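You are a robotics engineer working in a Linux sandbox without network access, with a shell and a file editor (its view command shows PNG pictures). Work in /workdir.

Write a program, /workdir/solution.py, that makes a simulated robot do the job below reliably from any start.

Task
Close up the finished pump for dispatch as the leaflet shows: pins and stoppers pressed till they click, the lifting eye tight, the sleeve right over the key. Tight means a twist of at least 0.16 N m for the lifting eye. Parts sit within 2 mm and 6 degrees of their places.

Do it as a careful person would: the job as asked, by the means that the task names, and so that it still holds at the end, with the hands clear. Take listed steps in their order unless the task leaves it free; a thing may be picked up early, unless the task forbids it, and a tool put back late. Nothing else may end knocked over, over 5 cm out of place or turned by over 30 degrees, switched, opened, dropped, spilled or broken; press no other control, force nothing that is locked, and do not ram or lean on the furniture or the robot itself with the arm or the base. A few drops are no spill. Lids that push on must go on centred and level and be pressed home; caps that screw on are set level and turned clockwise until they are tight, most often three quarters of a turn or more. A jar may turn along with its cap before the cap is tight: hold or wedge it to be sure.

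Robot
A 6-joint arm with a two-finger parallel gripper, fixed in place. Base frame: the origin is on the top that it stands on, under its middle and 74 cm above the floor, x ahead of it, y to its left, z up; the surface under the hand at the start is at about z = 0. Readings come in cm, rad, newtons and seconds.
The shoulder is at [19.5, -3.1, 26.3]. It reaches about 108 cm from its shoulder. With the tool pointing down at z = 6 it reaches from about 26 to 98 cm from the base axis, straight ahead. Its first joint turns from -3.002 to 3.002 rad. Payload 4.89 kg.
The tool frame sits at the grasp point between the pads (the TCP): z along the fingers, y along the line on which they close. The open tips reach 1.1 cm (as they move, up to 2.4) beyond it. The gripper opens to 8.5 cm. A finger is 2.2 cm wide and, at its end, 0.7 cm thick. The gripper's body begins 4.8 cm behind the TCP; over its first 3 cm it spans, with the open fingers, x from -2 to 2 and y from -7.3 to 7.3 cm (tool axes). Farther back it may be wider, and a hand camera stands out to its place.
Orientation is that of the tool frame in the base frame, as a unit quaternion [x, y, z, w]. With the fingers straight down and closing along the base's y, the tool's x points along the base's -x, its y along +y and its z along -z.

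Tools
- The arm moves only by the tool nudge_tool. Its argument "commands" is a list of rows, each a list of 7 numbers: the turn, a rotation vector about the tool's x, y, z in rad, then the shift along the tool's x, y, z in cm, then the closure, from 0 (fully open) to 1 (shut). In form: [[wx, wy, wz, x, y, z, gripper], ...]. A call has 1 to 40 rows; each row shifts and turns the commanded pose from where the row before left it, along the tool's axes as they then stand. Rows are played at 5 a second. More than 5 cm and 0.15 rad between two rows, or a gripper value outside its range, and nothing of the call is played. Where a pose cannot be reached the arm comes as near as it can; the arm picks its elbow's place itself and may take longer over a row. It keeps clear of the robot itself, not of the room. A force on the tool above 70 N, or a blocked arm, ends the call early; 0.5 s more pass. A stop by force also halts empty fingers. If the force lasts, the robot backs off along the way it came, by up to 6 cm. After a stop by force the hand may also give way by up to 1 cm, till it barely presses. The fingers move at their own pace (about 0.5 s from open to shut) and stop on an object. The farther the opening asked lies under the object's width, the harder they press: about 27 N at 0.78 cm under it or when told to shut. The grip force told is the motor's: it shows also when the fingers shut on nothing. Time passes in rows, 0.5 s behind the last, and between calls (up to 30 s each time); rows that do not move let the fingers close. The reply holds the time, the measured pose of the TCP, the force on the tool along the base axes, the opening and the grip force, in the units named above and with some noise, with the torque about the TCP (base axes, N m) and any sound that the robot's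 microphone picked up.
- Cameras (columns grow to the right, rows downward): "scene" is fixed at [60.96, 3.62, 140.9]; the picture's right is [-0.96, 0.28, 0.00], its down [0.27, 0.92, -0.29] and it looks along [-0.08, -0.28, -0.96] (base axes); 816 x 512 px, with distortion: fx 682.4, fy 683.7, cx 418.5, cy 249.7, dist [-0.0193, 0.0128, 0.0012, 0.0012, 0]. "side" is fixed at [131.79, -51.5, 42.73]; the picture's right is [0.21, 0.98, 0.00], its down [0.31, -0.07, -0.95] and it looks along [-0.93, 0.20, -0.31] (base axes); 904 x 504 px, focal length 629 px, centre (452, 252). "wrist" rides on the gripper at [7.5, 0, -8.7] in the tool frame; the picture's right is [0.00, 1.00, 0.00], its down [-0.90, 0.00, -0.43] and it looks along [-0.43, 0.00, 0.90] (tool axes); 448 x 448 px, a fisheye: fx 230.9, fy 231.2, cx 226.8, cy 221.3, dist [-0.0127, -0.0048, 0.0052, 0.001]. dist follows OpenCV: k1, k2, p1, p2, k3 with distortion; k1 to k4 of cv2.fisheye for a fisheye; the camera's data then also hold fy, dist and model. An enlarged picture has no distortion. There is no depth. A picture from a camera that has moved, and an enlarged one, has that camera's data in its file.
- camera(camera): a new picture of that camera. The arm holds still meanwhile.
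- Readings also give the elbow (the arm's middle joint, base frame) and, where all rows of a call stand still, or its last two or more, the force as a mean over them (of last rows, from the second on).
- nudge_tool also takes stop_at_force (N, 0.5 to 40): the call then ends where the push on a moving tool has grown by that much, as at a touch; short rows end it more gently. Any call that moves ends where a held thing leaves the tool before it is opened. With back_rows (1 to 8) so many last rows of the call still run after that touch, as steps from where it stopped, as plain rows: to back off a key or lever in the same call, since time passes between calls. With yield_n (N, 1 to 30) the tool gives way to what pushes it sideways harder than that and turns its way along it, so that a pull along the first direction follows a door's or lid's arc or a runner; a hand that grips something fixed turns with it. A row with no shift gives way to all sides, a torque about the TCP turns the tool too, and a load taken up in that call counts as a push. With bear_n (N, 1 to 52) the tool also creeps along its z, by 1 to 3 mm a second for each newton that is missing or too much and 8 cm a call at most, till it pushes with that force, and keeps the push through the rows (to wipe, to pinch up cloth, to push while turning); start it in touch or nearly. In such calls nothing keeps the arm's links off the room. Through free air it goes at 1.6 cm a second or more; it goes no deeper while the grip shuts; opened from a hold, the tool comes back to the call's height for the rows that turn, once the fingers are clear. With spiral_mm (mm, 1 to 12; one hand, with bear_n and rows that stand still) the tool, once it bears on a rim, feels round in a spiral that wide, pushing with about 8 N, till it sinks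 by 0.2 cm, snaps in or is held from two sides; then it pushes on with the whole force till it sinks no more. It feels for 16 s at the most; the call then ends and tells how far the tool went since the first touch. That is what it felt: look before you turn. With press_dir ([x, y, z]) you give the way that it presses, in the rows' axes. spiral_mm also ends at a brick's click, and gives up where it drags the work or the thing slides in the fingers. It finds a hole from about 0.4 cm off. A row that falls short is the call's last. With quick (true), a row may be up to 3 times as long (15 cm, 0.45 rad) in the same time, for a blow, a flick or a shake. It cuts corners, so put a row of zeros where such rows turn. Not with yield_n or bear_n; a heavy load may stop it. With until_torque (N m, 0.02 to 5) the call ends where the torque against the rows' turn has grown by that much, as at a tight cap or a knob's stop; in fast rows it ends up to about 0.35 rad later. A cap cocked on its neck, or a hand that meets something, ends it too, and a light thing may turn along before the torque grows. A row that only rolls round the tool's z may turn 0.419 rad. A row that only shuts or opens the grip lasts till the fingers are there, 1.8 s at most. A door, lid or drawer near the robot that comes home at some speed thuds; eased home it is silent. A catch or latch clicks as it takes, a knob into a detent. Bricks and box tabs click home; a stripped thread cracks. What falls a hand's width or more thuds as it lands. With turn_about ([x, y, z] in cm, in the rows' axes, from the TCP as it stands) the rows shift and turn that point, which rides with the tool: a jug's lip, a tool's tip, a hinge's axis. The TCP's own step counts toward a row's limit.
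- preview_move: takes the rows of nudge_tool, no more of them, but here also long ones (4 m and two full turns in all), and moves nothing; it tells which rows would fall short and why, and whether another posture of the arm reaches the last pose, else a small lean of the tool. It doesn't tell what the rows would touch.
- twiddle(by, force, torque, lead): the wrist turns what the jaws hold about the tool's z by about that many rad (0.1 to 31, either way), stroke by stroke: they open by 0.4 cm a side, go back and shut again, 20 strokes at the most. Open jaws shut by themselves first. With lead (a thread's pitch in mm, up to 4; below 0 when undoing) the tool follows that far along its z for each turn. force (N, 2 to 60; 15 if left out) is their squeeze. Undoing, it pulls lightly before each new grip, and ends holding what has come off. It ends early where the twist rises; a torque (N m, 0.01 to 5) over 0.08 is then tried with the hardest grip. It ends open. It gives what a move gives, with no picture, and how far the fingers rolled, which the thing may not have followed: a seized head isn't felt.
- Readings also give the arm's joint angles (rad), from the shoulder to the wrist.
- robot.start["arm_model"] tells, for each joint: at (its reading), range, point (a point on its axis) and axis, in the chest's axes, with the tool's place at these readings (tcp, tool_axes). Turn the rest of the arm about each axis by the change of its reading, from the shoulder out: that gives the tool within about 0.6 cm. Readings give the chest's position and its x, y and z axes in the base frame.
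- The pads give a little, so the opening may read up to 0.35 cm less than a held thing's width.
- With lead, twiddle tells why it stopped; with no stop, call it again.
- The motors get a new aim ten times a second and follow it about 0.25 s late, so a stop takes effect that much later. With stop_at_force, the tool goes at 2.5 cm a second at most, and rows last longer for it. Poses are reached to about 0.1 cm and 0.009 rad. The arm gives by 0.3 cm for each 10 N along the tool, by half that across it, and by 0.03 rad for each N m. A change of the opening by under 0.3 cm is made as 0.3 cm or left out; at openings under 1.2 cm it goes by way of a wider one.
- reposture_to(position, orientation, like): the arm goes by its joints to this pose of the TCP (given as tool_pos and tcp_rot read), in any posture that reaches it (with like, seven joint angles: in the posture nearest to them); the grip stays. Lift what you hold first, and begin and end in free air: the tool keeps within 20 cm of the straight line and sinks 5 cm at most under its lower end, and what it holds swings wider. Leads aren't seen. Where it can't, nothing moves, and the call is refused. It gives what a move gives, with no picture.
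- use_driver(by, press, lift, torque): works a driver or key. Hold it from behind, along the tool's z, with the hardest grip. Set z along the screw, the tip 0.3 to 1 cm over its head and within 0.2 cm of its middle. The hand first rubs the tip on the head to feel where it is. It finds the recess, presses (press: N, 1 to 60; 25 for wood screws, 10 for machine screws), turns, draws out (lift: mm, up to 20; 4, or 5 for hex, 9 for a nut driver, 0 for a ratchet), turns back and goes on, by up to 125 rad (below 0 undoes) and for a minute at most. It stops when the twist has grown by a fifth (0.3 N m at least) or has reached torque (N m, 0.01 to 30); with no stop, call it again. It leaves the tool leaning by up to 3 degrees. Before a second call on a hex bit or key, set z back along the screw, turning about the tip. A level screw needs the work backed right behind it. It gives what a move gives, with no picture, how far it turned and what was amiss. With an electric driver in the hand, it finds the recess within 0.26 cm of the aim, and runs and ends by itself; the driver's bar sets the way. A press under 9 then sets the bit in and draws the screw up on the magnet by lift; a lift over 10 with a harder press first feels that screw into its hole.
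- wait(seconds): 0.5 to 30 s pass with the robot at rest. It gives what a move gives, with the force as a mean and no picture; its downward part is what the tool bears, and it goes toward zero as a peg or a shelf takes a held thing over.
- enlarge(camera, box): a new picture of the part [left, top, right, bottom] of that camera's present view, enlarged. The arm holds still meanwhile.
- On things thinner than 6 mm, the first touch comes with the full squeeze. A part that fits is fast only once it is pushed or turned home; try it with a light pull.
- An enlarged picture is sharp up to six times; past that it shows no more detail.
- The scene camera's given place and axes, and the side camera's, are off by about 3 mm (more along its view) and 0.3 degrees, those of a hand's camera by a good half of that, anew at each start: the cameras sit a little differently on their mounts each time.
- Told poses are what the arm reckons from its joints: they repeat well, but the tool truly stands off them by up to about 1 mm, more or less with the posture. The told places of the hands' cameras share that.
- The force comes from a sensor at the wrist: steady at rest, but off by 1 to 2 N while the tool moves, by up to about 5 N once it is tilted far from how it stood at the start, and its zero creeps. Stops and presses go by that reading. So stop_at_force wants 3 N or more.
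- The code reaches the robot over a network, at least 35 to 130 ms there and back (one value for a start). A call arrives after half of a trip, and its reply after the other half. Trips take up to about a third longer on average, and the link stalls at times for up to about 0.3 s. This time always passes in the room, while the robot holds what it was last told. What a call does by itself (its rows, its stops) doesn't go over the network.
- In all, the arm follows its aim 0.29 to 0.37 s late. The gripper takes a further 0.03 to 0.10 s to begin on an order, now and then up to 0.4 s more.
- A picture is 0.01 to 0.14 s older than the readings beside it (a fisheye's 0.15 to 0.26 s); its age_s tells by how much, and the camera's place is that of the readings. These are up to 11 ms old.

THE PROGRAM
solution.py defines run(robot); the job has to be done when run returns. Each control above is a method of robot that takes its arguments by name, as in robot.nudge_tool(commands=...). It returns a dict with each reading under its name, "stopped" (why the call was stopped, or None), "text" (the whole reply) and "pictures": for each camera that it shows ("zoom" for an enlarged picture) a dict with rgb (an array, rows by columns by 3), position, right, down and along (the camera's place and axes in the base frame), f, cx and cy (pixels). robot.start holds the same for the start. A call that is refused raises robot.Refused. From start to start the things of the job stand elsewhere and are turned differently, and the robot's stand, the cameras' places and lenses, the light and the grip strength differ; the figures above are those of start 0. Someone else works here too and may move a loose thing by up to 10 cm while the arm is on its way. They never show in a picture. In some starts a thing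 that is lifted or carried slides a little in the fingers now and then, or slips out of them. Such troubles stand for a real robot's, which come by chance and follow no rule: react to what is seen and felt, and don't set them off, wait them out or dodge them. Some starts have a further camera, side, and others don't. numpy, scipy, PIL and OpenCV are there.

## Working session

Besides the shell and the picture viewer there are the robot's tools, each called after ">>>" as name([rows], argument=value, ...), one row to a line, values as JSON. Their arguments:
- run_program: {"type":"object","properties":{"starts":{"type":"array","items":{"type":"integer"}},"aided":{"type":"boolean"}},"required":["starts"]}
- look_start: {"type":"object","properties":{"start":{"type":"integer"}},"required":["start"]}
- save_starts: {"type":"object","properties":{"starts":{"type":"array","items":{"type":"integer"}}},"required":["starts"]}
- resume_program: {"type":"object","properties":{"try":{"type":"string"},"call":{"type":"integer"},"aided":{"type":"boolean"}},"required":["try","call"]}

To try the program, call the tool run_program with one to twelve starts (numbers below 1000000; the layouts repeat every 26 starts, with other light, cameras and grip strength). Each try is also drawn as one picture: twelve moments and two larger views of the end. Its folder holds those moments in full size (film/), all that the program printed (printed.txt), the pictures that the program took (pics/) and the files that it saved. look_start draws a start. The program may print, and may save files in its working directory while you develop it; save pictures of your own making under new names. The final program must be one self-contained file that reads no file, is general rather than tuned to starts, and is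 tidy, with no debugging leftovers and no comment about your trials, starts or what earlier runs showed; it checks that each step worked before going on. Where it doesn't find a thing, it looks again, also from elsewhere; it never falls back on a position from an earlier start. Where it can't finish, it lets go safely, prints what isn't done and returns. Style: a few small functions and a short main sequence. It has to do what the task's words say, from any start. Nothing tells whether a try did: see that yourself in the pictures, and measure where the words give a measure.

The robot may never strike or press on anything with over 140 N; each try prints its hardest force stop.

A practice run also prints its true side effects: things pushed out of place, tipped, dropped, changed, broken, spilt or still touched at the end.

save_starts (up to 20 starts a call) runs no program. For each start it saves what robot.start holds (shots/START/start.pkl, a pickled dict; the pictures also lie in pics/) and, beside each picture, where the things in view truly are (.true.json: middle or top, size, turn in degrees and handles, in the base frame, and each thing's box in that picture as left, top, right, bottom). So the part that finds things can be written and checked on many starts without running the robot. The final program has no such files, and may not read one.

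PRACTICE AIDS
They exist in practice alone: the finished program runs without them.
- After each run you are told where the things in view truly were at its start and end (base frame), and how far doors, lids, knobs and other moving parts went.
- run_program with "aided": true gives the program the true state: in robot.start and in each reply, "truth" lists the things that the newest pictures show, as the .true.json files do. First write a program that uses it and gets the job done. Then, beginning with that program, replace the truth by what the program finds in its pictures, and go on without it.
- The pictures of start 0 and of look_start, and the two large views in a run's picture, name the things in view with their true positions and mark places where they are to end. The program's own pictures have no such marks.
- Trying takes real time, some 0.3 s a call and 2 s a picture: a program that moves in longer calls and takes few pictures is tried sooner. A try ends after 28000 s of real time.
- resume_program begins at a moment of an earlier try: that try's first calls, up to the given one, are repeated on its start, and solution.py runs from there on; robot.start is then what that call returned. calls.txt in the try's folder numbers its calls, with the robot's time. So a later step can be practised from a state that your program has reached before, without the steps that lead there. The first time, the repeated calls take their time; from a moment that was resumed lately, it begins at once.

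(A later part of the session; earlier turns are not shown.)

>>> run_program(starts=[152,153,154,155,156,157,158,159,160,161,162,163])

```text
start 152: the program ran to its end; ended at 1483 s after 578 calls; force stops 0; side effects: none; picture: runs/039_start152/film.png
truly, at the start (base frame, cm): large port seal middle [59.2, -23.3, 1.7], turned 4.0 degrees; large port cover middle [30.2, -11.6, 1.5], turned -85.0 degrees; small port seal middle [65.6, -22.9, 1.7], turned 4.0 degrees; small port cover middle [34.6, -23.1, 1.5], turned -149.0 degrees; shaft key middle [70.6, -22.5, 1.9], turned 4.0 degrees; shaft sleeve middle [35.9, 0.3, 2.5], turned 96.0 degrees; push pin middle [89.4, -25.6, 0.7], turned -140.0 degrees; push pin middle [86.6, -21.5, 1.9], turned 0.0 degrees; push pin middle [96.7, -24.1, 0.7], turned -44.0 degrees; push pin middle [82.8, -17.5, 1.9], turned 0.0 degrees; push pin middle [86.6, -17.5, 1.9], turned 0.0 degrees; push pin middle [91.4, -9.9, 0.7], turned 28.0 degrees; dust stopper middle [74.5, 7.3, 1.1], turned 177.0 degrees; dust stopper middle [81.8, -12.5, 1.1], turned -71.0 degrees; lifting eye middle [103.4, -17.9, 0.9], turned -178.0 degrees
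truly, at the end (base frame, cm): large port seal middle [67.2, -9.5, 12.9], turned -116.0 degrees; large port cover middle [67.2, -9.5, 13.9], turned -180.0 degrees; small port seal middle [55.2, -9.6, 12.9], turned 26.0 degrees; small port cover middle [55.2, -9.5, 13.9], turned 180.0 degrees; shaft key middle [46.8, -9.5, 7.8], turned 1.0 degrees; shaft sleeve middle [46.9, -9.5, 6.1], turned 0.0 degrees; push pin middle [55.2, -12.4, 13.5], turned -51.0 degrees; push pin middle [69.0, -13.0, 13.5], turned -15.0 degrees; push pin middle [55.2, -6.6, 13.5], turned 98.0 degrees; push pin middle [65.4, -13.0, 13.5], turned 46.0 degrees; push pin middle [65.4, -6.0, 13.5], turned 30.0 degrees; push pin middle [69.0, -6.0, 13.5], turned 30.0 degrees; dust stopper middle [73.6, -11.6, 13.4], turned 90.0 degrees; dust stopper middle [73.6, -7.4, 13.4], turned 63.0 degrees; lifting eye middle [60.8, -9.5, 14.7], turned -167.0 degrees
pin: the pin is not where it was
pin: the fingers missed the pin
The pump is closed up.

start 153: the program ran to its end; ended at 1562 s after 611 calls; force stops 0; side effects: none; picture: runs/039_start153/film.png
truly, at the start (base frame, cm): large port seal middle [57.4, -4.7, 1.7], turned 9.0 degrees; large port cover middle [27.2, -1.3, 1.5], turned -28.0 degrees; small port seal middle [63.7, -3.7, 1.7], turned 9.0 degrees; small port cover middle [38.9, 3.0, 1.5], turned 11.0 degrees; shaft key middle [68.7, -2.9, 1.9], turned 9.0 degrees; shaft sleeve middle [26.9, 11.0, 2.5], turned 155.0 degrees; push pin middle [87.8, -6.4, 0.7], turned -113.0 degrees; push pin middle [93.0, -6.7, 0.7], turned -59.0 degrees; push pin middle [90.4, -1.5, 1.9], turned 0.0 degrees; push pin middle [82.7, 19.3, 0.7], turned -72.0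 degrees; push pin middle [78.3, 10.7, 0.7], turned 5.0 degrees; push pin middle [100.6, 12.6, 0.7], turned 173.0 degrees; dust stopper middle [75.8, -1.9, 1.1], turned -92.0 degrees; dust stopper middle [77.8, 19.3, 1.1], turned -18.0 degrees; lifting eye middle [100.4, 6.3, 0.9], turned -92.0 degrees; seal rest middle [62.5, -3.9, 0.7], turned 9.0 degrees
truly, at the end (base frame, cm): large port seal middle [67.2, 10.5, 12.9], turned -117.0 degrees; large port cover middle [67.2, 10.5, 13.9], turned 0.0 degrees; small port seal middle [55.3, 10.5, 12.9], turned 56.0 degrees; small port cover middle [55.2, 10.5, 13.9], turned 0.0 degrees; shaft key middle [46.8, 10.5, 7.8], turned 0.0 degrees; shaft sleeve middle [46.9, 10.5, 6.1], turned 0.0 degrees; push pin middle [69.0, 7.0, 13.5], turned -74.0 degrees; push pin middle [65.4, 14.0, 13.5], turned 165.0 degrees; push pin middle [65.4, 7.0, 13.5], turned 44.0 degrees; push pin middle [69.0, 14.0, 13.5], turned -44.0 degrees; push pin middle [55.2, 13.4, 13.5], turned 39.0 degrees; push pin middle [55.2, 7.6, 13.5], turned -26.0 degrees; dust stopper middle [73.6, 8.4, 13.4], turned -137.0 degrees; dust stopper middle [73.6, 12.6, 13.4], turned -33.0 degrees; lifting eye middle [60.8, 10.5, 14.7], turned -177.0 degrees; low stacking crate middle [11.0, 51.0, 5.5], turned 1.0 degrees
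pin: the fingers missed the pin
The pump is closed up.

start 154: the program ran to its end; ended at 1256 s after 521 calls; force stops 0; side effects: none; picture: runs/039_start154/film.png
truly, at the start (base frame, cm): large port seal middle [37.4, 24.8, 1.7], turned 45.0 degrees; large port cover middle [13.0, 18.5, 1.5], turned 30.0 degrees; small port seal middle [42.0, 29.3, 1.7], turned 45.0 degrees; small port cover middle [15.1, 41.4, 1.5], turned 140.0 degrees; shaft key middle [45.5, 32.8, 1.9], turned 45.0 degrees; shaft sleeve middle [6.5, 28.9, 2.5], turned 166.0 degrees; push pin middle [51.3, 42.2, 0.7], turned -53.0 degrees; push pin middle [48.3, 59.1, 0.7], turned -131.0 degrees; push pin middle [65.0, 49.0, 0.7], turned -39.0 degrees; push pin middle [49.4, 53.4, 0.7], turned -93.0 degrees; push pin middle [56.8, 65.6, 0.7], turned 162.0 degrees; push pin middle [54.3, 61.9, 0.7], turned -144.0 degrees; dust stopper middle [45.5, 65.2, 1.1], turned -135.0 degrees; dust stopper middle [49.0, 71.7, 1.1], turned -141.0 degrees; lifting eye middle [67.3, 64.5, 0.9], turned 130.0 degrees; leaflet middle [5.5, 57.5, 13.3], turned 51.0 degrees
truly, at the end (base frame, cm): large port seal middle [36.6, 44.3, 12.9], turned 85.0 degrees; large port cover middle [36.6, 44.3, 13.9], turned 45.0 degrees; small port seal middle [28.1, 35.8, 12.9], turned 102.0 degrees; small port cover middle [28.1, 35.8, 13.9], turned 45.0 degrees; shaft key middle [22.2, 29.9, 7.8], turned 45.0 degrees; shaft sleeve middle [22.1, 29.9, 6.1], turned 45.0 degrees; push pin middle [30.1, 33.8, 13.5], turned -22.0 degrees; push pin middle [32.8, 45.5, 13.5], turned 45.0 degrees; push pin middle [37.8, 40.6, 13.5], turned -30.0 degrees; push pin middle [26.0, 37.9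, 13.5], turned 27.0 degrees; push pin middle [35.4, 48.1, 13.5], turned 15.0 degrees; push pin middle [40.3, 43.1, 13.5], turned -16.0 degrees; dust stopper middle [42.6, 47.4, 13.4], turned -104.0 degrees; dust stopper middle [39.6, 50.3, 13.4], turned -180.0 degrees; lifting eye middle [32.0, 39.8, 14.7], turned -106.0 degrees
The pump is closed up.

start 155: the program ran to its end; ended at 1344 s after 537 calls; force stops 0; side effects: none; picture: runs/039_start155/film.png
truly, at the start (base frame, cm): large port seal middle [44.0, 41.4, 1.7], turned 44.0 degrees; large port cover middle [19.9, 33.0, 1.5], turned 142.0 degrees; small port seal middle [48.7, 45.8, 1.7], turned 44.0 degrees; small port cover middle [28.8, 21.8, 1.5], turned -40.0 degrees; shaft key middle [52.3, 49.2, 1.9], turned 44.0 degrees; shaft sleeve middle [12.5, 44.1, 2.5], turned -90.0 degrees; push pin middle [63.7, 54.5, 0.7], turned 166.0 degrees; push pin middle [69.2, 76.0, 0.7], turned -111.0 degrees; push pin middle [64.8, 78.7, 0.7], turned 110.0 degrees; push pin middle [48.9, 69.5, 0.7], turned -27.0 degrees; push pin middle [53.1, 66.9, 0.7], turned 154.0 degrees; push pin middle [59.4, 72.0, 0.7], turned 65.0 degrees; dust stopper middle [44.0, 76.8, 1.1], turned -109.0 degrees; dust stopper middle [54.9, 79.0, 1.1], turned -45.0 degrees; lifting eye middle [66.3, 83.5, 0.9], turned -155.0 degrees; finished pump middle [35.0, 49.8, 6.6], turned 45.0 degrees
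truly, at the end (base frame, cm): large port seal middle [40.1, 54.9, 12.9], turned 15.0 degrees; large port cover middle [40.1, 55.0, 13.9], turned 45.0 degrees; small port seal middle [31.7, 46.4, 12.9], turned 102.0 degrees; small port cover middle [31.6, 46.5, 13.9], turned 45.0 degrees; shaft key middle [25.7, 40.5, 7.8], turned 46.0 degrees; shaft sleeve middle [25.8, 40.6, 6.1], turned 45.0 degrees; push pin middle [43.9, 53.7, 13.5], turned -30.0 degrees; push pin middle [33.7, 44.4, 13.5], turned -30.0 degrees; push pin middle [29.6, 48.5, 13.5], turned -28.0 degrees; push pin middle [38.9, 58.7, 13.5], turned 59.0 degrees; push pin middle [36.4, 56.1, 13.5], turned 103.0 degrees; push pin middle [41.3, 51.2, 13.5], turned -30.0 degrees; dust stopper middle [46.1, 58.0, 13.4], turned -94.0 degrees; dust stopper middle [43.1, 60.9, 13.4], turned -59.0 degrees; lifting eye middle [35.6, 50.4, 14.7], turned -108.0 degrees; low stacking crate middle [-28.3, 43.8, 5.5], turned 46.0 degrees
The pump is closed up.

start 156: the program ran to its end; ended at 1277 s after 521 calls; force stops 0; side effects: none; picture: runs/039_start156/film.png
truly, at the start (base frame, cm): large port seal middle [59.2, -38.2, 1.7], turned 134.0 degrees; large port cover middle [59.0, -59.5, 1.5], turned -29.0 degrees; small port seal middle [54.8, -33.6, 1.7], turned 134.0 degrees; small port cover middle [70.4, -52.3, 1.5], turned -124.0 degrees; shaft key middle [51.4, -30.0, 1.9], turned 134.0 degrees; shaft sleeve middle [69.7, -63.5, 2.5], turned 92.0 degrees; push pin middle [33.2, -15.5, 1.9], turned 120.0 degrees; push pin middle [44.4, -22.5, 0.7], turned 177.0 degrees; push pin middle [29.3, -9.0, 1.9], turned 120.0 degrees; push pin middle [30.3, -25.6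, 0.7], turned -105.0 degrees; push pin middle [24.1, -24.1, 0.7], turned -118.0 degrees; push pin middle [25.9, -11.0, 1.9], turned 120.0 degrees; dust stopper middle [20.9, -42.5, 1.1], turned 18.0 degrees; dust stopper middle [28.0, -29.0, 1.1], turned -142.0 degrees; lifting eye middle [21.8, -1.8, 0.9], turned 16.0 degrees; finished pump middle [42.1, -42.8, 6.6], turned 135.0 degrees
truly, at the end (base frame, cm): large port seal middle [37.1, -37.7, 12.9], turned 172.0 degrees; large port cover middle [37.0, -37.7, 13.9], turned -45.0 degrees; small port seal middle [45.5, -46.2, 12.9], turned -4.0 degrees; small port cover middle [45.5, -46.2, 13.9], turned -45.0 degrees; shaft key middle [51.4, -52.1, 7.8], turned 135.0 degrees; shaft sleeve middle [51.3, -52.0, 6.1], turned 135.0 degrees; push pin middle [40.7, -36.5, 13.5], turned 91.0 degrees; push pin middle [33.2, -38.9, 13.5], turned -121.0 degrees; push pin middle [35.8, -41.4, 13.5], turned 75.0 degrees; push pin middle [43.4, -48.2, 13.5], turned -110.0 degrees; push pin middle [47.5, -44.1, 13.5], turned 87.0 degrees; push pin middle [38.2, -33.9, 13.5], turned 105.0 degrees; dust stopper middle [33.9, -31.7, 13.4], turned 76.0 degrees; dust stopper middle [31.0, -34.7, 13.4], turned 36.0 degrees; lifting eye middle [41.5, -42.2, 14.7], turned -31.0 degrees
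The pump is closed up.

start 157: the program ran to its end; ended at 1900 s after 776 calls; force stops 0; side effects: none; picture: runs/039_start157/film.png
truly, at the start (base frame, cm): large port seal middle [54.6, -9.0, 1.7], turned -1.0 degrees; large port cover middle [26.0, -1.3, 1.5], turned -57.0 degrees; small port seal middle [61.0, -9.1, 1.7], turned -1.0 degrees; small port cover middle [44.3, -8.6, 1.5], turned -110.0 degrees; shaft key middle [66.0, -9.2, 1.9], turned -1.0 degrees; shaft sleeve middle [24.3, 16.3, 2.5], turned 79.0 degrees; push pin middle [72.7, -7.7, 0.7], turned 28.0 degrees; push pin middle [76.1, -10.3, 0.7], turned 172.0 degrees; push pin middle [85.3, -9.4, 0.7], turned 105.0 degrees; push pin middle [75.1, 3.3, 0.7], turned -36.0 degrees; push pin middle [72.3, -3.0, 0.7], turned 122.0 degrees; push pin middle [85.4, -2.5, 1.9], turned 0.0 degrees; dust stopper middle [78.9, 8.0, 1.1], turned -51.0 degrees; dust stopper middle [79.2, 14.7, 1.1], turned -8.0 degrees; lifting eye middle [91.0, 4.3, 0.9], turned -157.0 degrees; finished pump middle [55.0, 5.5, 6.6], turned 0.0 degrees
truly, at the end (base frame, cm): large port seal middle [62.2, 5.5, 12.9], turned -116.0 degrees; large port cover middle [62.2, 5.5, 13.9], turned 0.0 degrees; small port seal middle [50.2, 5.5, 12.9], turned 41.0 degrees; small port cover middle [50.2, 5.5, 13.9], turned 0.0 degrees; shaft key middle [41.8, 5.5, 7.8], turned 0.0 degrees; shaft sleeve middle [41.9, 5.5, 6.1], turned 0.0 degrees; push pin middle [64.0, 2.0, 13.5], turned -76.0 degrees; push pin middle [50.2, 2.6, 13.5], turned -76.0 degrees; push pin middle [50.2, 8.4, 13.5], turned 47.0 degrees; push pin middle [64.0, 9.0, 13.5], turned 44.0 degrees; push pin middle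 [60.4, 9.0, 13.5], turned 88.0 degrees; push pin middle [60.4, 2.0, 13.5], turned 45.0 degrees; dust stopper middle [68.6, 7.6, 13.4], turned -38.0 degrees; dust stopper middle [68.6, 3.4, 13.4], turned -70.0 degrees; lifting eye middle [55.8, 5.5, 14.7], turned -170.0 degrees; low stacking crate middle [6.0, 46.0, 5.5], turned 1.0 degrees
pin: the fingers missed the pin
pin: the pin is not where it was
pin: the fingers missed the pin
pin: the fingers missed the pin
pin: the fingers missed the pin
The pump is closed up.

start 158: the program ran to its end; ended at 2496 s after 764 calls; force stops 0; side effects: none; picture: runs/039_start158/film.png
truly, at the start (base frame, cm): large port seal middle [-1.0, 64.2, 1.7], turned -106.0 degrees; large port cover middle [2.4, 86.0, 1.5], turned 165.0 degrees; small port seal middle [-2.7, 58.1, 1.7], turned -106.0 degrees; small port cover middle [-0.1, 74.4, 1.5], turned 165.0 degrees; shaft key middle [-4.1, 53.3, 1.9], turned -106.0 degrees; shaft sleeve middle [13.1, 82.5, 2.5], turned 83.0 degrees; push pin middle [9.4, 36.4, 0.7], turned 138.0 degrees; push pin middle [-1.3, 31.2, 1.9], turned -101.0 degrees; push pin middle [-2.1, 27.5, 1.9], turned -101.0 degrees; push pin middle [14.4, 41.0, 0.7], turned 33.0 degrees; push pin middle [2.6, 30.5, 1.9], turned -101.0 degrees; push pin middle [1.9, 26.7, 1.9], turned -101.0 degrees; dust stopper middle [22.2, 43.4, 1.1], turned -100.0 degrees; dust stopper middle [19.1, 36.6, 1.1], turned -26.0 degrees; lifting eye middle [5.1, 23.7, 0.9], turned -17.0 degrees
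truly, at the end (base frame, cm): large port seal middle [10.5, 52.8, 12.9], turned -42.0 degrees; large port cover middle [10.5, 52.8, 13.9], turned -90.0 degrees; small port seal middle [10.5, 64.8, 12.9], turned 130.0 degrees; small port cover middle [10.5, 64.8, 13.9], turned -90.0 degrees; shaft key middle [10.5, 73.2, 7.8], turned -90.0 degrees; shaft sleeve middle [10.5, 73.1, 6.1], turned -90.0 degrees; push pin middle [13.4, 64.8, 13.5], turned 38.0 degrees; push pin middle [7.0, 54.6, 13.5], turned -120.0 degrees; push pin middle [7.0, 51.0, 13.5], turned -120.0 degrees; push pin middle [7.6, 64.8, 13.5], turned -137.0 degrees; push pin middle [14.0, 54.6, 13.5], turned -135.0 degrees; push pin middle [14.0, 51.0, 13.5], turned -135.0 degrees; dust stopper middle [8.4, 46.4, 13.4], turned -130.0 degrees; dust stopper middle [12.6, 46.4, 13.4], turned -42.0 degrees; lifting eye middle [10.5, 59.2, 14.7], turned -107.0 degrees
sleeve: the sleeve is not where it was
The pump is closed up.

start 159: the program ran to its end; ended at 1258 s after 497 calls; force stops 0; side effects: none; picture: runs/039_start159/film.png
truly, at the start (base frame, cm): large port seal middle [46.4, -9.4, 1.7], turned 9.0 degrees; large port cover middle [31.5, 3.1, 1.5], turned 89.0 degrees; small port seal middle [52.7, -8.3, 1.7], turned 9.0 degrees; small port cover middle [49.8, 17.4, 1.5], turned 71.0 degrees; shaft key middle [57.7, -7.5, 1.9], turned 9.0 degrees; shaft sleeve middle [34.4, -7.8, 2.5], turned 160.0 degrees; push pin middle [72.4, -9.5, 0.7], turned -50.0 degrees; push pin middle [73.8, -3.2, 0.7], turned 56.0 degrees; push pin middle [99.2, -6.9, 0.7], turned 177.0 degrees; push pin middle [87.9, 10.4, 0.7], turned -163.0 degrees; push pin middle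 [81.2, 3.8, 0.7], turned 125.0 degrees; push pin middle [90.4, -2.5, 1.9], turned 0.0 degrees; dust stopper middle [78.7, 15.8, 1.1], turned 143.0 degrees; dust stopper middle [83.6, 8.0, 1.1], turned 71.0 degrees; lifting eye middle [97.6, 3.7, 0.9], turned -31.0 degrees; seal rest middle [51.5, -8.5, 0.7], turned 9.0 degrees
truly, at the end (base frame, cm): large port seal middle [67.2, 5.6, 12.9], turned 40.0 degrees; large port cover middle [67.2, 5.5, 13.9], turned 0.0 degrees; small port seal middle [55.2, 5.5, 12.9], turned 42.0 degrees; small port cover middle [55.2, 5.5, 13.9], turned -180.0 degrees; shaft key middle [46.8, 5.5, 7.8], turned 0.0 degrees; shaft sleeve middle [46.9, 5.5, 6.1], turned 0.0 degrees; push pin middle [65.4, 9.0, 13.5], turned 150.0 degrees; push pin middle [69.0, 9.0, 13.5], turned 28.0 degrees; push pin middle [55.2, 8.4, 13.5], turned 119.0 degrees; push pin middle [69.0, 2.0, 13.5], turned -74.0 degrees; push pin middle [55.2, 2.6, 13.5], turned -75.0 degrees; push pin middle [65.4, 2.0, 13.5], turned 45.0 degrees; dust stopper middle [73.6, 7.6, 13.4], turned -158.0 degrees; dust stopper middle [73.6, 3.4, 13.4], turned 131.0 degrees; lifting eye middle [60.8, 5.5, 14.7], turned 27.0 degrees; low stacking crate middle [11.0, 46.0, 5.5], turned 1.0 degrees
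The pump is closed up.

start 160: the program ran to its end; ended at 1701 s after 710 calls; force stops 3, the hardest at 77 N; side effects: none; picture: runs/039_start160/film.png
truly, at the start (base frame, cm): large port seal middle [58.8, -41.0, 1.7], turned 124.0 degrees; large port cover middle [66.4, -50.0, 1.5], turned -157.0 degrees; small port seal middle [55.2, -35.7, 1.7], turned 124.0 degrees; small port cover middle [59.6, -67.6, 1.5], turned 47.0 degrees; shaft key middle [52.4, -31.6, 1.9], turned 124.0 degrees; shaft sleeve middle [69.9, -64.8, 2.5], turned -17.0 degrees; push pin middle [28.7, -28.8, 0.7], turned 87.0 degrees; push pin middle [31.7, -15.5, 1.9], turned 135.0 degrees; push pin middle [25.2, -7.1, 0.7], turned 139.0 degrees; push pin middle [31.6, -21.0, 1.9], turned 135.0 degrees; push pin middle [31.7, -26.2, 0.7], turned 42.0 degrees; push pin middle [19.3, -19.8, 0.7], turned 150.0 degrees; dust stopper middle [20.9, -24.0, 1.1], turned -19.0 degrees; dust stopper middle [18.9, -28.2, 1.1], turned -97.0 degrees; lifting eye middle [18.0, -9.7, 0.9], turned -167.0 degrees; pin stand middle [29.0, -15.6, 1.1], turned 135.0 degrees
truly, at the end (base frame, cm): large port seal middle [37.0, -37.8, 12.9], turned 165.0 degrees; large port cover middle [37.0, -37.7, 13.9], turned 135.0 degrees; small port seal middle [45.4, -46.2, 12.9], turned -4.0 degrees; small port cover middle [45.5, -46.2, 13.9], turned -45.0 degrees; shaft key middle [51.4, -52.1, 7.8], turned 136.0 degrees; shaft sleeve middle [51.4, -52.0, 6.1], turned 135.0 degrees; push pin middle [47.5, -44.1, 13.5], turned -107.0 degrees; push pin middle [35.8, -41.4, 13.5], turned 90.0 degrees; push pin middle [43.4, -48.2, 13.5], turned -107.0 degrees; push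 pin middle [40.7, -36.5, 13.5], turned 121.0 degrees; push pin middle [33.2, -38.9, 13.5], turned -98.0 degrees; push pin middle [38.2, -33.9, 13.5], turned -45.0 degrees; dust stopper middle [31.0, -34.7, 13.4], turned -20.0 degrees; dust stopper middle [33.9, -31.7, 13.4], turned -80.0 degrees; lifting eye middle [41.5, -42.2, 14.7], turned -136.0 degrees
pin: the fingers missed the pin
pin: the fingers missed the pin
pin: the arm was stopped: stopped in row 2: the force on the tool passed its limit at 70 N (the readings are from after the stop); the commanded pose is now the measured one
pin: the fingers missed the pin
pin: the arm was stopped: stopped in row 2: the force on the tool passed its limit at 70 N (the readings are from after the stop); the commanded pose is now the measured one
pin: the fingers missed the pin
The pump is closed up.

start 161: the program ran to its end; ended at 1487 s after 572 calls; force stops 0; side effects: none; picture: runs/039_start161/film.png
truly, at the start (base frame, cm): large port seal middle [55.0, -18.8, 1.7], turned 0.0 degrees; large port cover middle [22.7, -5.7, 1.5], turned 142.0 degrees; small port seal middle [61.4, -18.8, 1.7], turned 0.0 degrees; small port cover middle [35.4, -19.9, 1.5], turned 77.0 degrees; shaft key middle [66.4, -18.8, 1.9], turned 0.0 degrees; shaft sleeve middle [34.7, -2.8, 2.5], turned 97.0 degrees; push pin middle [75.4, -19.9, 0.7], turned 20.0 degrees; push pin middle [84.6, -17.7, 1.9], turned 3.0 degrees; push pin middle [88.4, -17.5, 1.9], turned 3.0 degrees; push pin middle [80.6, -13.9, 1.9], turned 3.0 degrees; push pin middle [84.9, -4.0, 0.7], turned -168.0 degrees; push pin middle [88.2, -13.5, 1.9], turned 3.0 degrees; dust stopper middle [75.9, 4.3, 1.1], turned 61.0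 degrees; dust stopper middle [81.6, 12.5, 1.1], turned 120.0 degrees; lifting eye middle [98.2, -10.9, 0.9], turned 107.0 degrees; finished pump middle [55.0, -4.5, 6.6], turned 0.0 degrees
truly, at the end (base frame, cm): large port seal middle [62.1, -4.5, 12.9], turned -117.0 degrees; large port cover middle [62.2, -4.5, 13.9], turned -180.0 degrees; small port seal middle [50.3, -4.5, 12.9], turned 27.0 degrees; small port cover middle [50.2, -4.5, 13.9], turned -179.0 degrees; shaft key middle [41.8, -4.5, 7.8], turned 1.0 degrees; shaft sleeve middle [41.9, -4.5, 6.1], turned 0.0 degrees; push pin middle [50.2, -7.4, 13.5], turned -121.0 degrees; push pin middle [60.4, -1.0, 13.5], turned -60.0 degrees; push pin middle [64.0, -1.0, 13.5], turned 90.0 degrees; push pin middle [60.4, -8.0, 13.5], turned 135.0 degrees; push pin middle [50.2, -1.6, 13.5], turned 15.0 degrees; push pin middle [64.0, -8.0, 13.5], turned 15.0 degrees; dust stopper middle [68.6, -2.4, 13.4], turned 32.0 degrees; dust stopper middle [68.6, -6.6, 13.4], turned 165.0 degrees; lifting eye middle [55.8, -4.5, 14.7], turned 179.0 degrees
eye: the eye does not stand in its hole
The pump is closed up.

start 162: the program ran to its end; ended at 1307 s after 524 calls; force stops 0; side effects: none; picture: runs/039_start162/film.png
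truly, at the start (base frame, cm): large port seal middle [51.2, -25.1, 1.7], turned 5.0 degrees; large port cover middle [35.5, 5.6, 1.5], turned -48.0 degrees; small port seal middle [57.6, -24.4, 1.7], turned 5.0 degrees; small port cover middle [31.9, -24.8, 1.5], turned -48.0 degrees; shaft key middle [62.6, -24.0, 1.9], turned 5.0 degrees; shaft sleeve middle [35.3, -12.1, 2.5], turned 66.0 degrees; push pin middle [83.7, -26.7, 0.7], turned 123.0 degrees; push pin middle [90.6, -26.0, 0.7], turned 133.0 degrees; push pin middle [90.4, -21.5, 1.9], turned 0.0 degrees; push pin middle [86.6, -17.5, 1.9], turned 47.0 degrees; push pin middle [81.3, -10.4, 0.7], turned -65.0 degrees; push pin middle [84.2, -2.4, 0.7], turned 9.0 degrees; dust stopper middle [90.3, 3.1, 1.1], turned -70.0 degrees; dust stopper middle [84.3, 3.0, 1.1], turned -171.0 degrees; lifting eye middle [100.1, -12.1, 0.9], turned 112.0 degrees; finished pump middle [60.0, -9.5, 6.6], turned 0.0 degrees
truly, at the end (base frame, cm): large port seal middle [67.3, -9.5, 12.9], turned -3.0 degrees; large port cover middle [67.2, -9.5, 13.9], turned 180.0 degrees; small port seal middle [55.2, -9.6, 12.9], turned 26.0 degrees; small port cover middle [55.2, -9.5, 13.9], turned 0.0 degrees; shaft key middle [46.8, -9.5, 7.8], turned 1.0 degrees; shaft sleeve middle [46.9, -9.5, 6.1], turned 0.0 degrees; push pin middle [69.0, -6.0, 13.5], turned 31.0 degrees; push pin middle [55.2, -6.6, 13.5], turned 91.0 degrees; push pin middle [65.4, -6.0, 13.5], turned 15.0 degrees; push pin middle [65.4, -13.0, 13.5], turned -178.0 degrees; push pin middle [55.2, -12.4, 13.5], turned -104.0 degrees; push pin middle [69.0, -13.0, 13.5], turned -105.0 degrees; dust stopper middle [73.6, -7.4, 13.4], turned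 -84.0 degrees; dust stopper middle [73.6, -11.6, 13.4], turned -154.0 degrees; lifting eye middle [60.8, -9.5, 14.7], turned -165.0 degrees
The pump is closed up.

start 163: the program ran to its end; ended at 1114 s after 478 calls; force stops 0; side effects: none; picture: runs/039_start163/film.png
truly, at the start (base frame, cm): large port seal middle [46.3, -15.4, 1.7], turned -11.0 degrees; large port cover middle [30.5, -13.1, 1.5], turned 153.0 degrees; small port seal middle [52.6, -16.6, 1.7], turned -11.0 degrees; small port cover middle [55.0, 11.5, 1.5], turned -101.0 degrees; shaft key middle [57.5, -17.6, 1.9], turned -11.0 degrees; shaft sleeve middle [33.4, 6.5, 2.5], turned -98.0 degrees; push pin middle [63.6, -14.1, 0.7], turned 84.0 degrees; push pin middle [80.4, -20.8, 1.9], turned 1.0 degrees; push pin middle [84.2, -20.7, 1.9], turned 1.0 degrees; push pin middle [79.9, -9.9, 0.7], turned 128.0 degrees; push pin middle [69.0, -21.2, 0.7], turned -75.0 degrees; push pin middle [77.5, -0.7, 0.7], turned 131.0 degrees; dust stopper middle [71.4, 5.1, 1.1], turned 33.0 degrees; dust stopper middle [84.3, -0.3, 1.1], turned 3.0 degrees; lifting eye middle [88.0, -18.7, 3.6], turned 91.0 degrees; finished pump middle [55.0, -4.5, 6.6], turned 0.0 degrees
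truly, at the end (base frame, cm): large port seal middle [62.2, -4.4, 12.9], turned 42.0 degrees; large port cover middle [62.2, -4.5, 13.9], turned -180.0 degrees; small port seal middle [50.2, -4.5, 12.9], turned 27.0 degrees; small port cover middle [50.2, -4.5, 13.9], turned -180.0 degrees; shaft key middle [41.8, -4.5, 7.8], turned 0.0 degrees; shaft sleeve middle [41.9, -4.5, 6.1], turned 0.0 degrees; push pin middle [50.2, -1.6, 13.5], turned -179.0 degrees; push pin middle [60.4, -8.0, 13.5], turned 61.0 degrees; push pin middle [60.4, -1.0, 13.5], turned -76.0 degrees; push pin middle [50.2, -7.4, 13.5], turned -75.0 degrees; push pin middle [64.0, -8.0, 13.5], turned -75.0 degrees; push pin middle [64.0, -1.0, 13.5], turned -31.0 degrees; dust stopper middle [68.6, -2.4, 13.4], turned 139.0 degrees; dust stopper middle [68.6, -6.6, 13.4], turned 62.0 degrees; lifting eye middle [55.8, -4.5, 14.7], turned -171.0 degrees
The pump is closed up.
```

```bash
cd /workdir && wc -l solution.py && ls runs | tail -15 && ls runs/039_start160 && cat runs/039_start160/printed.txt && grep -n -i -E "stop|force" runs/039_start160/calls.txt | head -40
```

```text
1933 solution.py
037_start124
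037_start125
038_start121
039_start152
039_start153
039_start154
039_start155
039_start156
039_start157
039_start158
039_start159
039_start160
039_start161
039_start162
039_start163
calls.txt
film
film.png
pics
printed.txt
solution.py
pin: the fingers missed the pin
pin: the fingers missed the pin
pin: the arm was stopped: stopped in row 2: the force on the tool passed its limit at 70 N (the readings are from after the stop); the commanded pose is now the measured one
pin: the fingers missed the pin
pin: the arm was stopped: stopped in row 2: the force on the tool passed its limit at 70 N (the readings are from after the stop); the commanded pose is now the measured one
pin: the fingers missed the pin
The pump is closed up.
```

```bash
cd /workdir && for s in $(seq 152 163); do echo "== $s"; cat runs/039_start$s/printed.txt; done
```

```text
== 152
pin: the pin is not where it was
pin: the fingers missed the pin
The pump is closed up.
== 153
pin: the fingers missed the pin
The pump is closed up.
== 154
The pump is closed up.
== 155
The pump is closed up.
== 156
The pump is closed up.
== 157
pin: the fingers missed the pin
pin: the pin is not where it was
pin: the fingers missed the pin
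pin: the fingers missed the pin
pin: the fingers missed the pin
The pump is closed up.
== 158
sleeve: the sleeve is not where it was
The pump is closed up.
== 159
The pump is closed up.
== 160
pin: the fingers missed the pin
pin: the fingers missed the pin
pin: the arm was stopped: stopped in row 2: the force on the tool passed its limit at 70 N (the readings are from after the stop); the commanded pose is now the measured one
pin: the fingers missed the pin
pin: the arm was stopped: stopped in row 2: the force on the tool passed its limit at 70 N (the readings are from after the stop); the commanded pose is now the measured one
pin: the fingers missed the pin
The pump is closed up.
== 161
eye: the eye does not stand in its hole
The pump is closed up.
== 162
The pump is closed up.
== 163
The pump is closed up.
```

```bash
cd /workdir && wc -l runs/039_start160/calls.txt && head -c 1500 runs/039_start160/calls.txt; echo; ls runs/039_start160/pics | wc -l; ls runs/039_start160/film
```

```text
710 runs/039_start160/calls.txt
1 0.1 s enlarge
2 6.1 s nudge_tool
3 6.2 s enlarge
4 15.4 s nudge_tool
5 15.5 s enlarge
6 22.6 s nudge_tool
7 22.7 s enlarge
8 26.7 s nudge_tool
9 26.8 s enlarge
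10 32.5 s nudge_tool
11 32.6 s enlarge
12 35.7 s nudge_tool
13 35.8 s enlarge
14 41.6 s nudge_tool
15 41.7 s enlarge
16 47.9 s nudge_tool
17 48.0 s enlarge
18 52.1 s enlarge
19 56.4 s enlarge
20 59.0 s enlarge
21 60.6 s enlarge
22 62.7 s enlarge
23 63.2 s enlarge
24 63.7 s enlarge
25 63.9 s enlarge
26 64.3 s enlarge
27 64.6 s enlarge
28 65.0 s enlarge
29 65.5 s enlarge
30 66.0 s enlarge
31 66.6 s enlarge
32 66.9 s enlarge
33 75.8 s enlarge
34 79.8 s enlarge
35 80.3 s enlarge
36 80.7 s enlarge
37 81.1 s enlarge
38 87.2 s enlarge
39 90.9 s enlarge
40 91.3 s enlarge
41 97.7 s enlarge
42 101.3 s enlarge
43 103.9 s nudge_tool
44 109.8 s nudge_tool
45 109.8 s enlarge
46 111.5 s nudge_tool
47 112.5 s nudge_tool
48 115.2 s nudge_tool
49 116.3 s nudge_tool
50 118.9 s nudge_tool
51 122.0 s nudge_tool
52 122.1 s enlarge
53 123.4 s nudge_tool
54 124.5 s nudge_tool
55 125.5 s nudge_tool
56 126.6 s nudge_tool
57 127.8 s nudge_tool
58 129.6 s nudge_tool
59 129.6 s enlarge
60 135.0 s nudge_tool
61 135.1 s enlarge
62 136.9 s nudge_tool
63 140.2 s nudge_tool
64 140.3 s enlarge
65 141.9 s nudge_tool
66 143.0 s nudge_tool
67 145.6 s nudge_tool
68 146.7 s nudge_tool
69 149.4 s nudge_tool
70 154.7 s nudge_tool
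71 154.8 s enlarge
72 156.0 s nudge_tool
73 157.1 s nudge_tool
74 158.4 s nudge_tool
75 159.4 s nudge_tool
76 160.7 s nudge_tool
7
400
00_0s.png
01_48s.png
02_110s.png
03_163s.png
04_233s.png
05_376s.png
06_556s.png
07_867s.png
08_1021s.png
09_1194s.png
10_1479s.png
11_1701s.png
```

View /workdir/runs/039_start160/film.png

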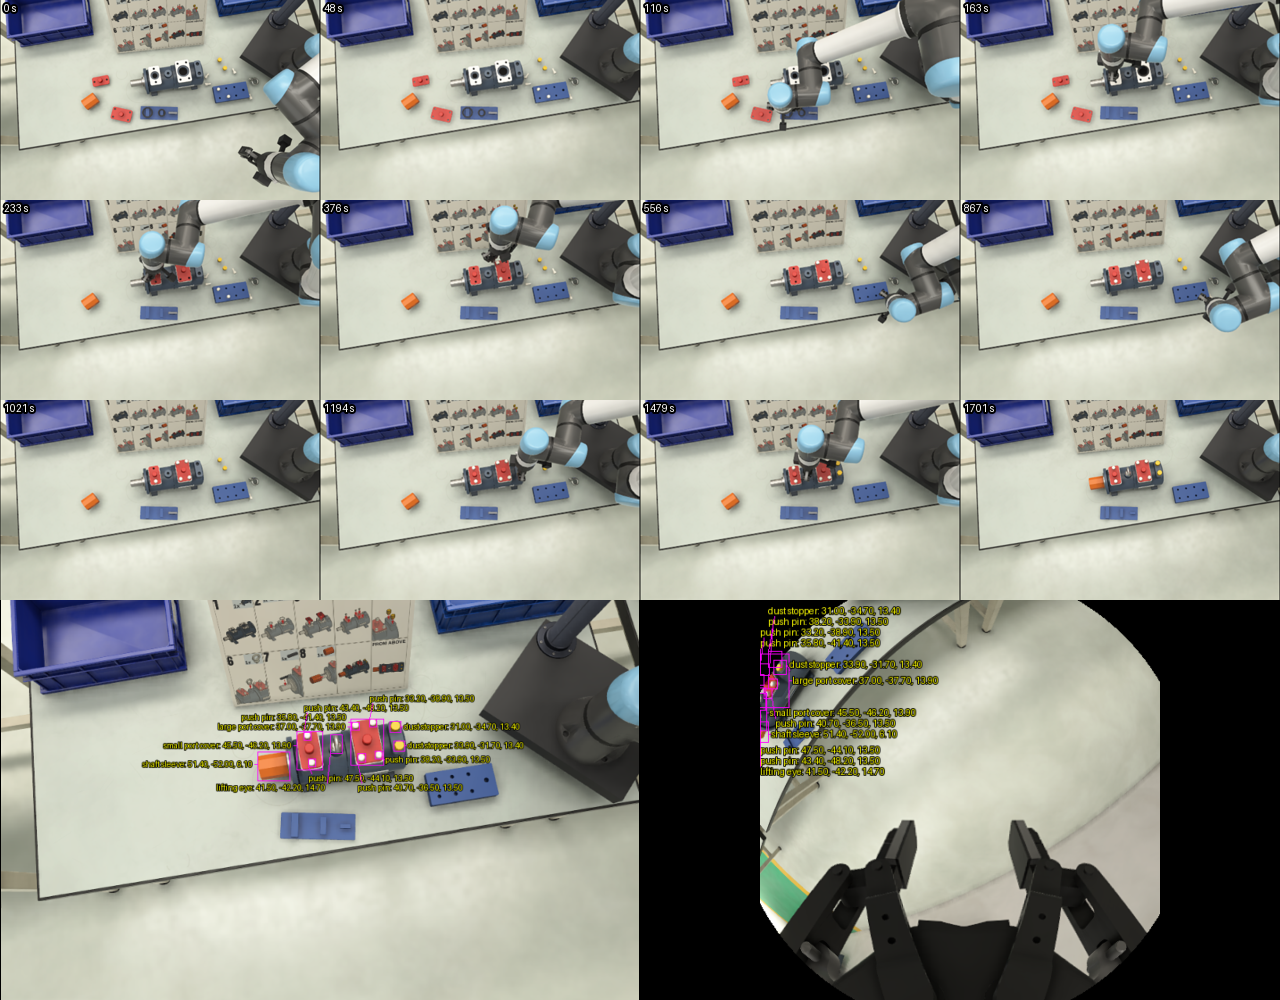

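```bash
cd /workdir && awk '$2>470 && $2<1000' runs/039_start160/calls.txt | awk '{printf "%s:%s:%s  ", $1,$2,substr($4,1,3)} NR%8==0{print ""}'; echo; ls runs/039_start160/pics | head -20; ls runs/039_start160/pics | tail -5; cat runs/039_start160/pics/$(ls runs/039_start160/pics | grep json | sed -n 100p)
```

```text
213:484.8:nud  214:490.1:nud  215:490.2:enl  216:491.8:nud  217:492.9:nud  218:495.3:nud  219:496.1:nud  220:497.4:nud  
221:500.9:nud  222:501.0:enl  223:506.3:nud  224:506.4:enl  225:514.6:nud  226:514.7:enl  227:515.3:enl  228:516.2:enl  
229:516.7:enl  230:517.1:enl  231:517.4:enl  232:517.6:enl  233:518.0:enl  234:518.5:enl  235:523.1:nud  236:523.2:enl  
237:527.2:nud  238:527.3:enl  239:532.6:nud  240:532.7:enl  241:556.4:nud  242:562.1:nud  243:562.2:enl  244:563.9:nud  
245:565.0:nud  246:567.6:nud  247:568.7:nud  248:571.4:nud  249:578.2:nud  250:579.3:nud  251:583.3:nud  252:584.4:nud  
253:585.7:nud  254:587.6:nud  255:587.7:enl  256:593.1:nud  257:593.2:enl  258:599.3:nud  259:599.4:enl  260:606.3:nud  
261:608.4:nud  262:608.5:enl  263:610.1:nud  264:611.2:nud  265:613.9:nud  266:614.9:nud  267:617.6:nud  268:623.3:nud  
269:623.4:enl  270:624.7:nud  271:625.7:nud  272:630.2:nud  273:631.3:nud  274:632.5:nud  275:633.6:nud  276:636.5:nud  
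277:637.5:nud  278:638.6:nud  279:644.5:nud  280:645.5:nud  281:647.0:nud  282:647.1:enl  283:652.4:nud  284:652.5:enl  
285:666.2:nud  286:672.1:nud  287:672.2:enl  288:673.9:nud  289:675.0:nud  290:677.6:nud  291:678.7:nud  292:681.3:nud  
293:688.0:nud  294:689.1:nud  295:693.1:nud  296:694.2:nud  297:695.5:nud  298:697.4:nud  299:697.4:enl  300:702.4:nud  
301:702.5:enl  302:707.8:nud  303:707.9:enl  304:714.7:nud  305:717.4:nud  306:717.5:enl  307:719.2:nud  308:721.0:nud  
309:724.5:nud  310:725.6:nud  311:728.3:nud  312:734.0:nud  313:734.1:enl  314:735.4:nud  315:736.5:nud  316:739.8:nud  
317:743.2:nud  318:744.3:nud  319:745.5:nud  320:746.6:nud  321:749.3:nud  322:750.4:nud  323:751.4:nud  324:757.6:nud  
325:758.6:nud  326:760.1:nud  327:760.2:enl  328:765.6:nud  329:765.6:enl  330:772.7:nud  331:778.7:nud  332:778.7:enl  
333:780.4:nud  334:781.5:nud  335:783.0:nud  336:783.9:nud  337:785.1:nud  338:789.1:nud  339:789.2:enl  340:794.5:nud  
341:794.6:enl  342:803.0:nud  343:803.1:enl  344:803.7:enl  345:804.5:enl  346:805.1:enl  347:805.5:enl  348:805.8:enl  
349:806.1:enl  350:810.8:nud  351:810.9:enl  352:814.7:nud  353:814.8:enl  354:820.7:nud  355:820.8:enl  356:834.2:nud  
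357:839.5:nud  358:839.5:enl  359:841.0:nud  360:845.1:nud  361:845.2:enl  362:850.6:nud  363:850.7:enl  364:859.0:nud  
365:859.1:enl  366:859.7:enl  367:860.6:enl  368:861.1:enl  369:861.5:enl  370:861.8:enl  371:862.1:enl  372:866.8:nud  
373:866.8:enl  374:871.2:nud  375:871.3:enl  376:876.6:nud  377:876.7:enl  378:888.9:nud  379:894.2:nud  380:894.3:enl  
381:895.8:nud  382:896.8:nud  383:898.4:nud  384:899.2:nud  385:900.3:nud  386:904.2:nud  387:904.3:enl  388:909.7:nud  
389:909.8:enl  390:918.0:nud  391:918.1:enl  392:918.7:enl  393:919.5:enl  394:920.0:enl  395:920.4:enl  396:920.6:enl  
397:920.9:enl  398:925.5:nud  399:925.6:enl  400:929.2:nud  401:929.3:enl  402:935.2:nud  403:935.3:enl  404:946.4:nud  
405:951.9:nud  406:952.0:enl  407:953.4:nud  408:956.3:nud  409:956.4:enl  410:961.7:nud  411:961.8:enl  412:968.4:nud  
413:968.5:enl  414:969.1:enl  415:969.9:enl  416:970.4:enl  417:970.8:enl  418:971.0:enl  419:971.3:enl  420:976.0:nud  
421:976.1:enl  422:980.1:nud  423:980.2:enl  424:986.1:nud  425:986.2:enl  426:995.1:nud  427:997.8:nud  428:997.9:enl  
429:999.4:nud  
000_scene.json
000_scene.png
000_side.json
000_side.png
000_wrist.json
000_wrist.png
001_zoom.json
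001_zoom.png
004_zoom.json
004_zoom.png
007_zoom.json
007_zoom.png
010_zoom.json
010_zoom.png
012_zoom.json
012_zoom.png
015_zoom.json
015_zoom.png
017_zoom.json
017_zoom.png
757_zoom.png
767_zoom.json
767_zoom.png
769_zoom.json
769_zoom.png
{"position": [55.1, -44.29, 29.58], "right": [0.0003, -1.0, -0.0012], "down": [-0.9015, -0.0008, 0.4329], "along": [-0.4329, 0.0009, -0.9015], "f": 977.0, "cx": 229.4, "cy": 235.8, "age_s": 0.186}
```

```bash
cd /workdir && wc -l src/* && grep -n "^def \|^class \|    def " solution.py
```

```text
  177 src/a_geometry.py
  103 src/b_models.py
  266 src/c_vision.py
  187 src/d_body.py
  112 src/e_arm.py
  150 src/f_parts.py
  166 src/g_plan.py
  386 src/h_find.py
  409 src/i_skills.py
 1956 total
23:class Setback(Exception):
29:def pose(place=(0, 0, 0), turn=(0, 0, 0)):
36:def frame(x, z, place):
41:def spins(count):
46:def apply(poses, points):
50:def unit(vectors):
54:def turn_between(a, b):
59:def grid(reach, step):
65:def loop(half_x, half_y, corner, z):
74:def circle(radius, z, x=0.0, y=0.0):
79:class Block:
90:    def distance(self, points):
100:    def lines(self):
113:def rod(radius, bottom, top, **more):
117:class Shape:
120:    def __init__(self, grain, drawn=(), plain=(), lines=(), tubes=()):
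133:    def marks_along(self, points, radius):
145:class Thing:
152:    def centre(self):
155:    def at(self, new_pose):
159:def distances(things, points, limit):
174:def first_hit(start, end, things):
196:def pump_shape():
218:def leaflet_shape():
226:def seal_shape(radius, **more):
230:def cover_shape(half_x, half_y, spigot, holes):
237:def plug_shape(head, high, shank, long, cut):
245:def eye_shape():
253:def sleeve_shape():
285:def blurred(numbers, blur):
290:class Picture:
293:    def __init__(self, shot, camera_pose, screens=()):
301:    def eye(self):
304:    def project(self, points):
308:    def shows(self, points, border=3):
312:    def place_of(self, pixels, height):
317:    def pixels_per_cm(self, place):
320:    def scale(self, height=1):
324:    def colour(self, points):
329:    def hidden(self, points, things):
335:    def edge_field(self, blur):
347:def outline(things, picture, screens=(), most=1000):
359:def shown(bits, picture):
363:def normals_of(pixel_pairs):
370:def agreement(bits, picture, edges, offsets=np.zeros((1, 3))):
379:def placed(thing, picture, offsets, blur, screens=()):
386:def surest(sightings):
390:def distinct(sightings):
399:def search(guesses, picture, offsets, blur, screens=()):
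404:def nearest_edges(picture, pixel_pairs, reach):
419:def align(things, pictures, pivot, slack, reach, screens=()):
428:    def motion(amounts):
431:    def drawn(amounts):
452:def match(thing, picture, screens=()):
460:def refined(thing, picture, pivot, slack, reach, screens=()):
466:def agreed(thing, pictures, pivot, slack, reach, screens):
476:def best_of(guesses, picture, reach, screens=()):
491:def tinted(hue, spread):
493:    def cue(picture, scale):
501:def speck(sign, contrast, level):
503:    def cue(picture, scale):
515:def shiny(picture, scale):
519:def blue_areas(picture):
523:def blue_islet(picture, scale):
530:def detailed(picture, scale):
536:def spots(picture, shape, cue, height):
561:def links(angles):
567:    def lean(angle):
583:def joints(tool):
601:def tip_reach(opening):
606:def hand_balls(opening, held=None):
622:def fingers(tool, opening):
630:def rod_distances(points, start, end):
637:def gaps(angles, hand, things):
657:def crowding(tools, hand, things):
677:def raised(tool, up, back=0.0):
681:def sweep(start, end):
689:def stopovers(start, goal):
702:def clear_order(nodes, hand, things, needed):
722:def route(start, goal, hand, things):
741:class Arm:
744:    def __init__(self, robot):
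753:    def note(self, reply):
759:    def is_holding(self):
770:    def send(self, rows, **options):
774:    def play(self, tools, step=4.6, **options):
790:    def move(self, *tools):
794:    def settle(self, tool):
800:    def way_to(self, goal, things):
803:    def travel(self, goal, things):
806:    def feel(self, goal, force, step=0.1):
812:    def bear(self, way, force, rows, **options):
817:    def grip(self, opening):
821:    def enlarge(self, camera, middle, half_height):
829:    def scene_picture(self, place=np.zeros(3), reach=1000):
836:    def hand_picture(self, place, reach):
848:class Hold:
863:    def wide(self):
867:    def shut(self):
871:    def gripped(self):
877:class Kind:
899:def slanted(axes, degrees):
905:def seal_kind(width, perch):
911:def cover_kind(spigot, lean):
949:def resting(name, turn):
956:def ways_to_lie(name, turns):
960:def attitudes(name, tip):
967:def settled(part):
975:class Seat:
1003:class Plan:
1012:def grasps(part, holds):
1032:def is_on_pump(part):
1036:def hover(tools, hold, share=1.0):
1044:def way_out(tools, hold, part):
1051:def pad_corners(tool, width):
1055:def shortfall(name, hold, grip):
1061:def sight_cost(tools, place, things):
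1068:def visit_cost(tools, hold, place, things, more=()):
1078:def scoop_cost(tools, hold, things):
1086:def ranked_grasps(part, holds, things, shunned=()):
1103:def best_way_in(name, hold, grip, goals, things):
1114:def direct_plan(part, goals, things, shunned=()):
1126:def ways_down(lies, hold, grip, spots, things):
1138:def detour_plan(part, goals, things, spots, shunned=()):
1168:class Bench:
1179:    def assembly(self):
1182:    def things(self, but=None):
1185:    def lacking(self):
1189:    def inset(self, places):
1195:    def is_open(self, place):
1199:    def is_free(self, place):
1207:    def part_at(self, seat):
1211:    def perched(self, name):
1216:    def add(self, thing):
1222:def bearing(place):
1226:def stand_by(arm, angle, things):
1231:def find_pump(arm):
1245:def pointing(place, back, tilts):
1250:def viewpoints(arm, place, back, things, tilts=(0, 0.4, -0.4, 0.8)):
1258:def go_and_look(arm, place, back, things, tilts=(0, 0.4, -0.4, 0.8), earlier=()):
1271:def reconcile(rough, sightings):
1276:    def poses(amounts):
1280:    def misses(amounts):
1292:def calibrate(arm, bench):
1309:def find_leaflet(pump, picture):
1321:def find_rear(pump, leaflet, picture):
1331:def turned(thing, angle):
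1335:def turned_about(thing):
1342:def on_holders(name, picture, bench):
1347:def on_bench(name, picture, bench):
1357:def unperched(name, picture, bench):
1362:def refit(rough, picture, screens):
1368:def confirm(rough, arm, bench):
1382:def scene_views(arm, bench):
1391:def scan(arm, bench, side):
1407:def two_views(arm, place, radius, things):
1416:def unsupported(thing, others):
1424:def fit_freely(name, place, pictures, known):
1431:    def rough(way):
1444:def fit_anyhow(name, place, pictures, bench):
1455:def inspect(arm, bench, guesses):
1465:def locate(arm, bench, name, place):
1481:def hunt(arm, bench, near):
1493:def review(arm, bench, name, place):
1502:def find_mouth(arm, bench, sleeve):
1520:def take_stock(arm):
1541:def pump_shift(bench, picture, place, screens):
1547:def contrast(pictures, home, inner, outer):
1552:def seal_in_view(home, pictures):
1566:def part_in_view(home, pictures, others):
1581:def examine(arm, bench, seat):
1590:def misfit(bench, seat, part):
1598:def is_home(bench, seat, part):
1603:def is_started(bench, seat, part):
1610:def free_spots(bench, part):
1624:def choose(bench, seat):
1640:def in_fingers(arm, part, hold, grip):
1650:def approach(arm, bench, part, plan):
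1670:def pick_up(arm, bench, part, plan):
1687:def let_go(arm, hold):
1694:def check_grip(arm):
1699:def check_bite(arm):
1706:def lay_down(arm, bench, lie):
1717:def put_aside(arm, bench):
1728:def fetch(arm, bench, seat):
1745:def find_in_hand(arm, picture, screens, trust):
1761:def line_up(arm, bench, goal, trust):
1772:def try_in(arm, goal):
1777:    def is_in():
1798:def set_in(arm, bench, goal):
1804:def centre_seal(arm, bench, seat):
1822:def press(arm, bench, seat):
1843:def screw_in(arm, bench, seat):
1878:def free_hand(arm, bench):
1884:def regroup(arm, bench, seat):
1895:def fill(arm, bench, seat):
1923:def run(robot):
```

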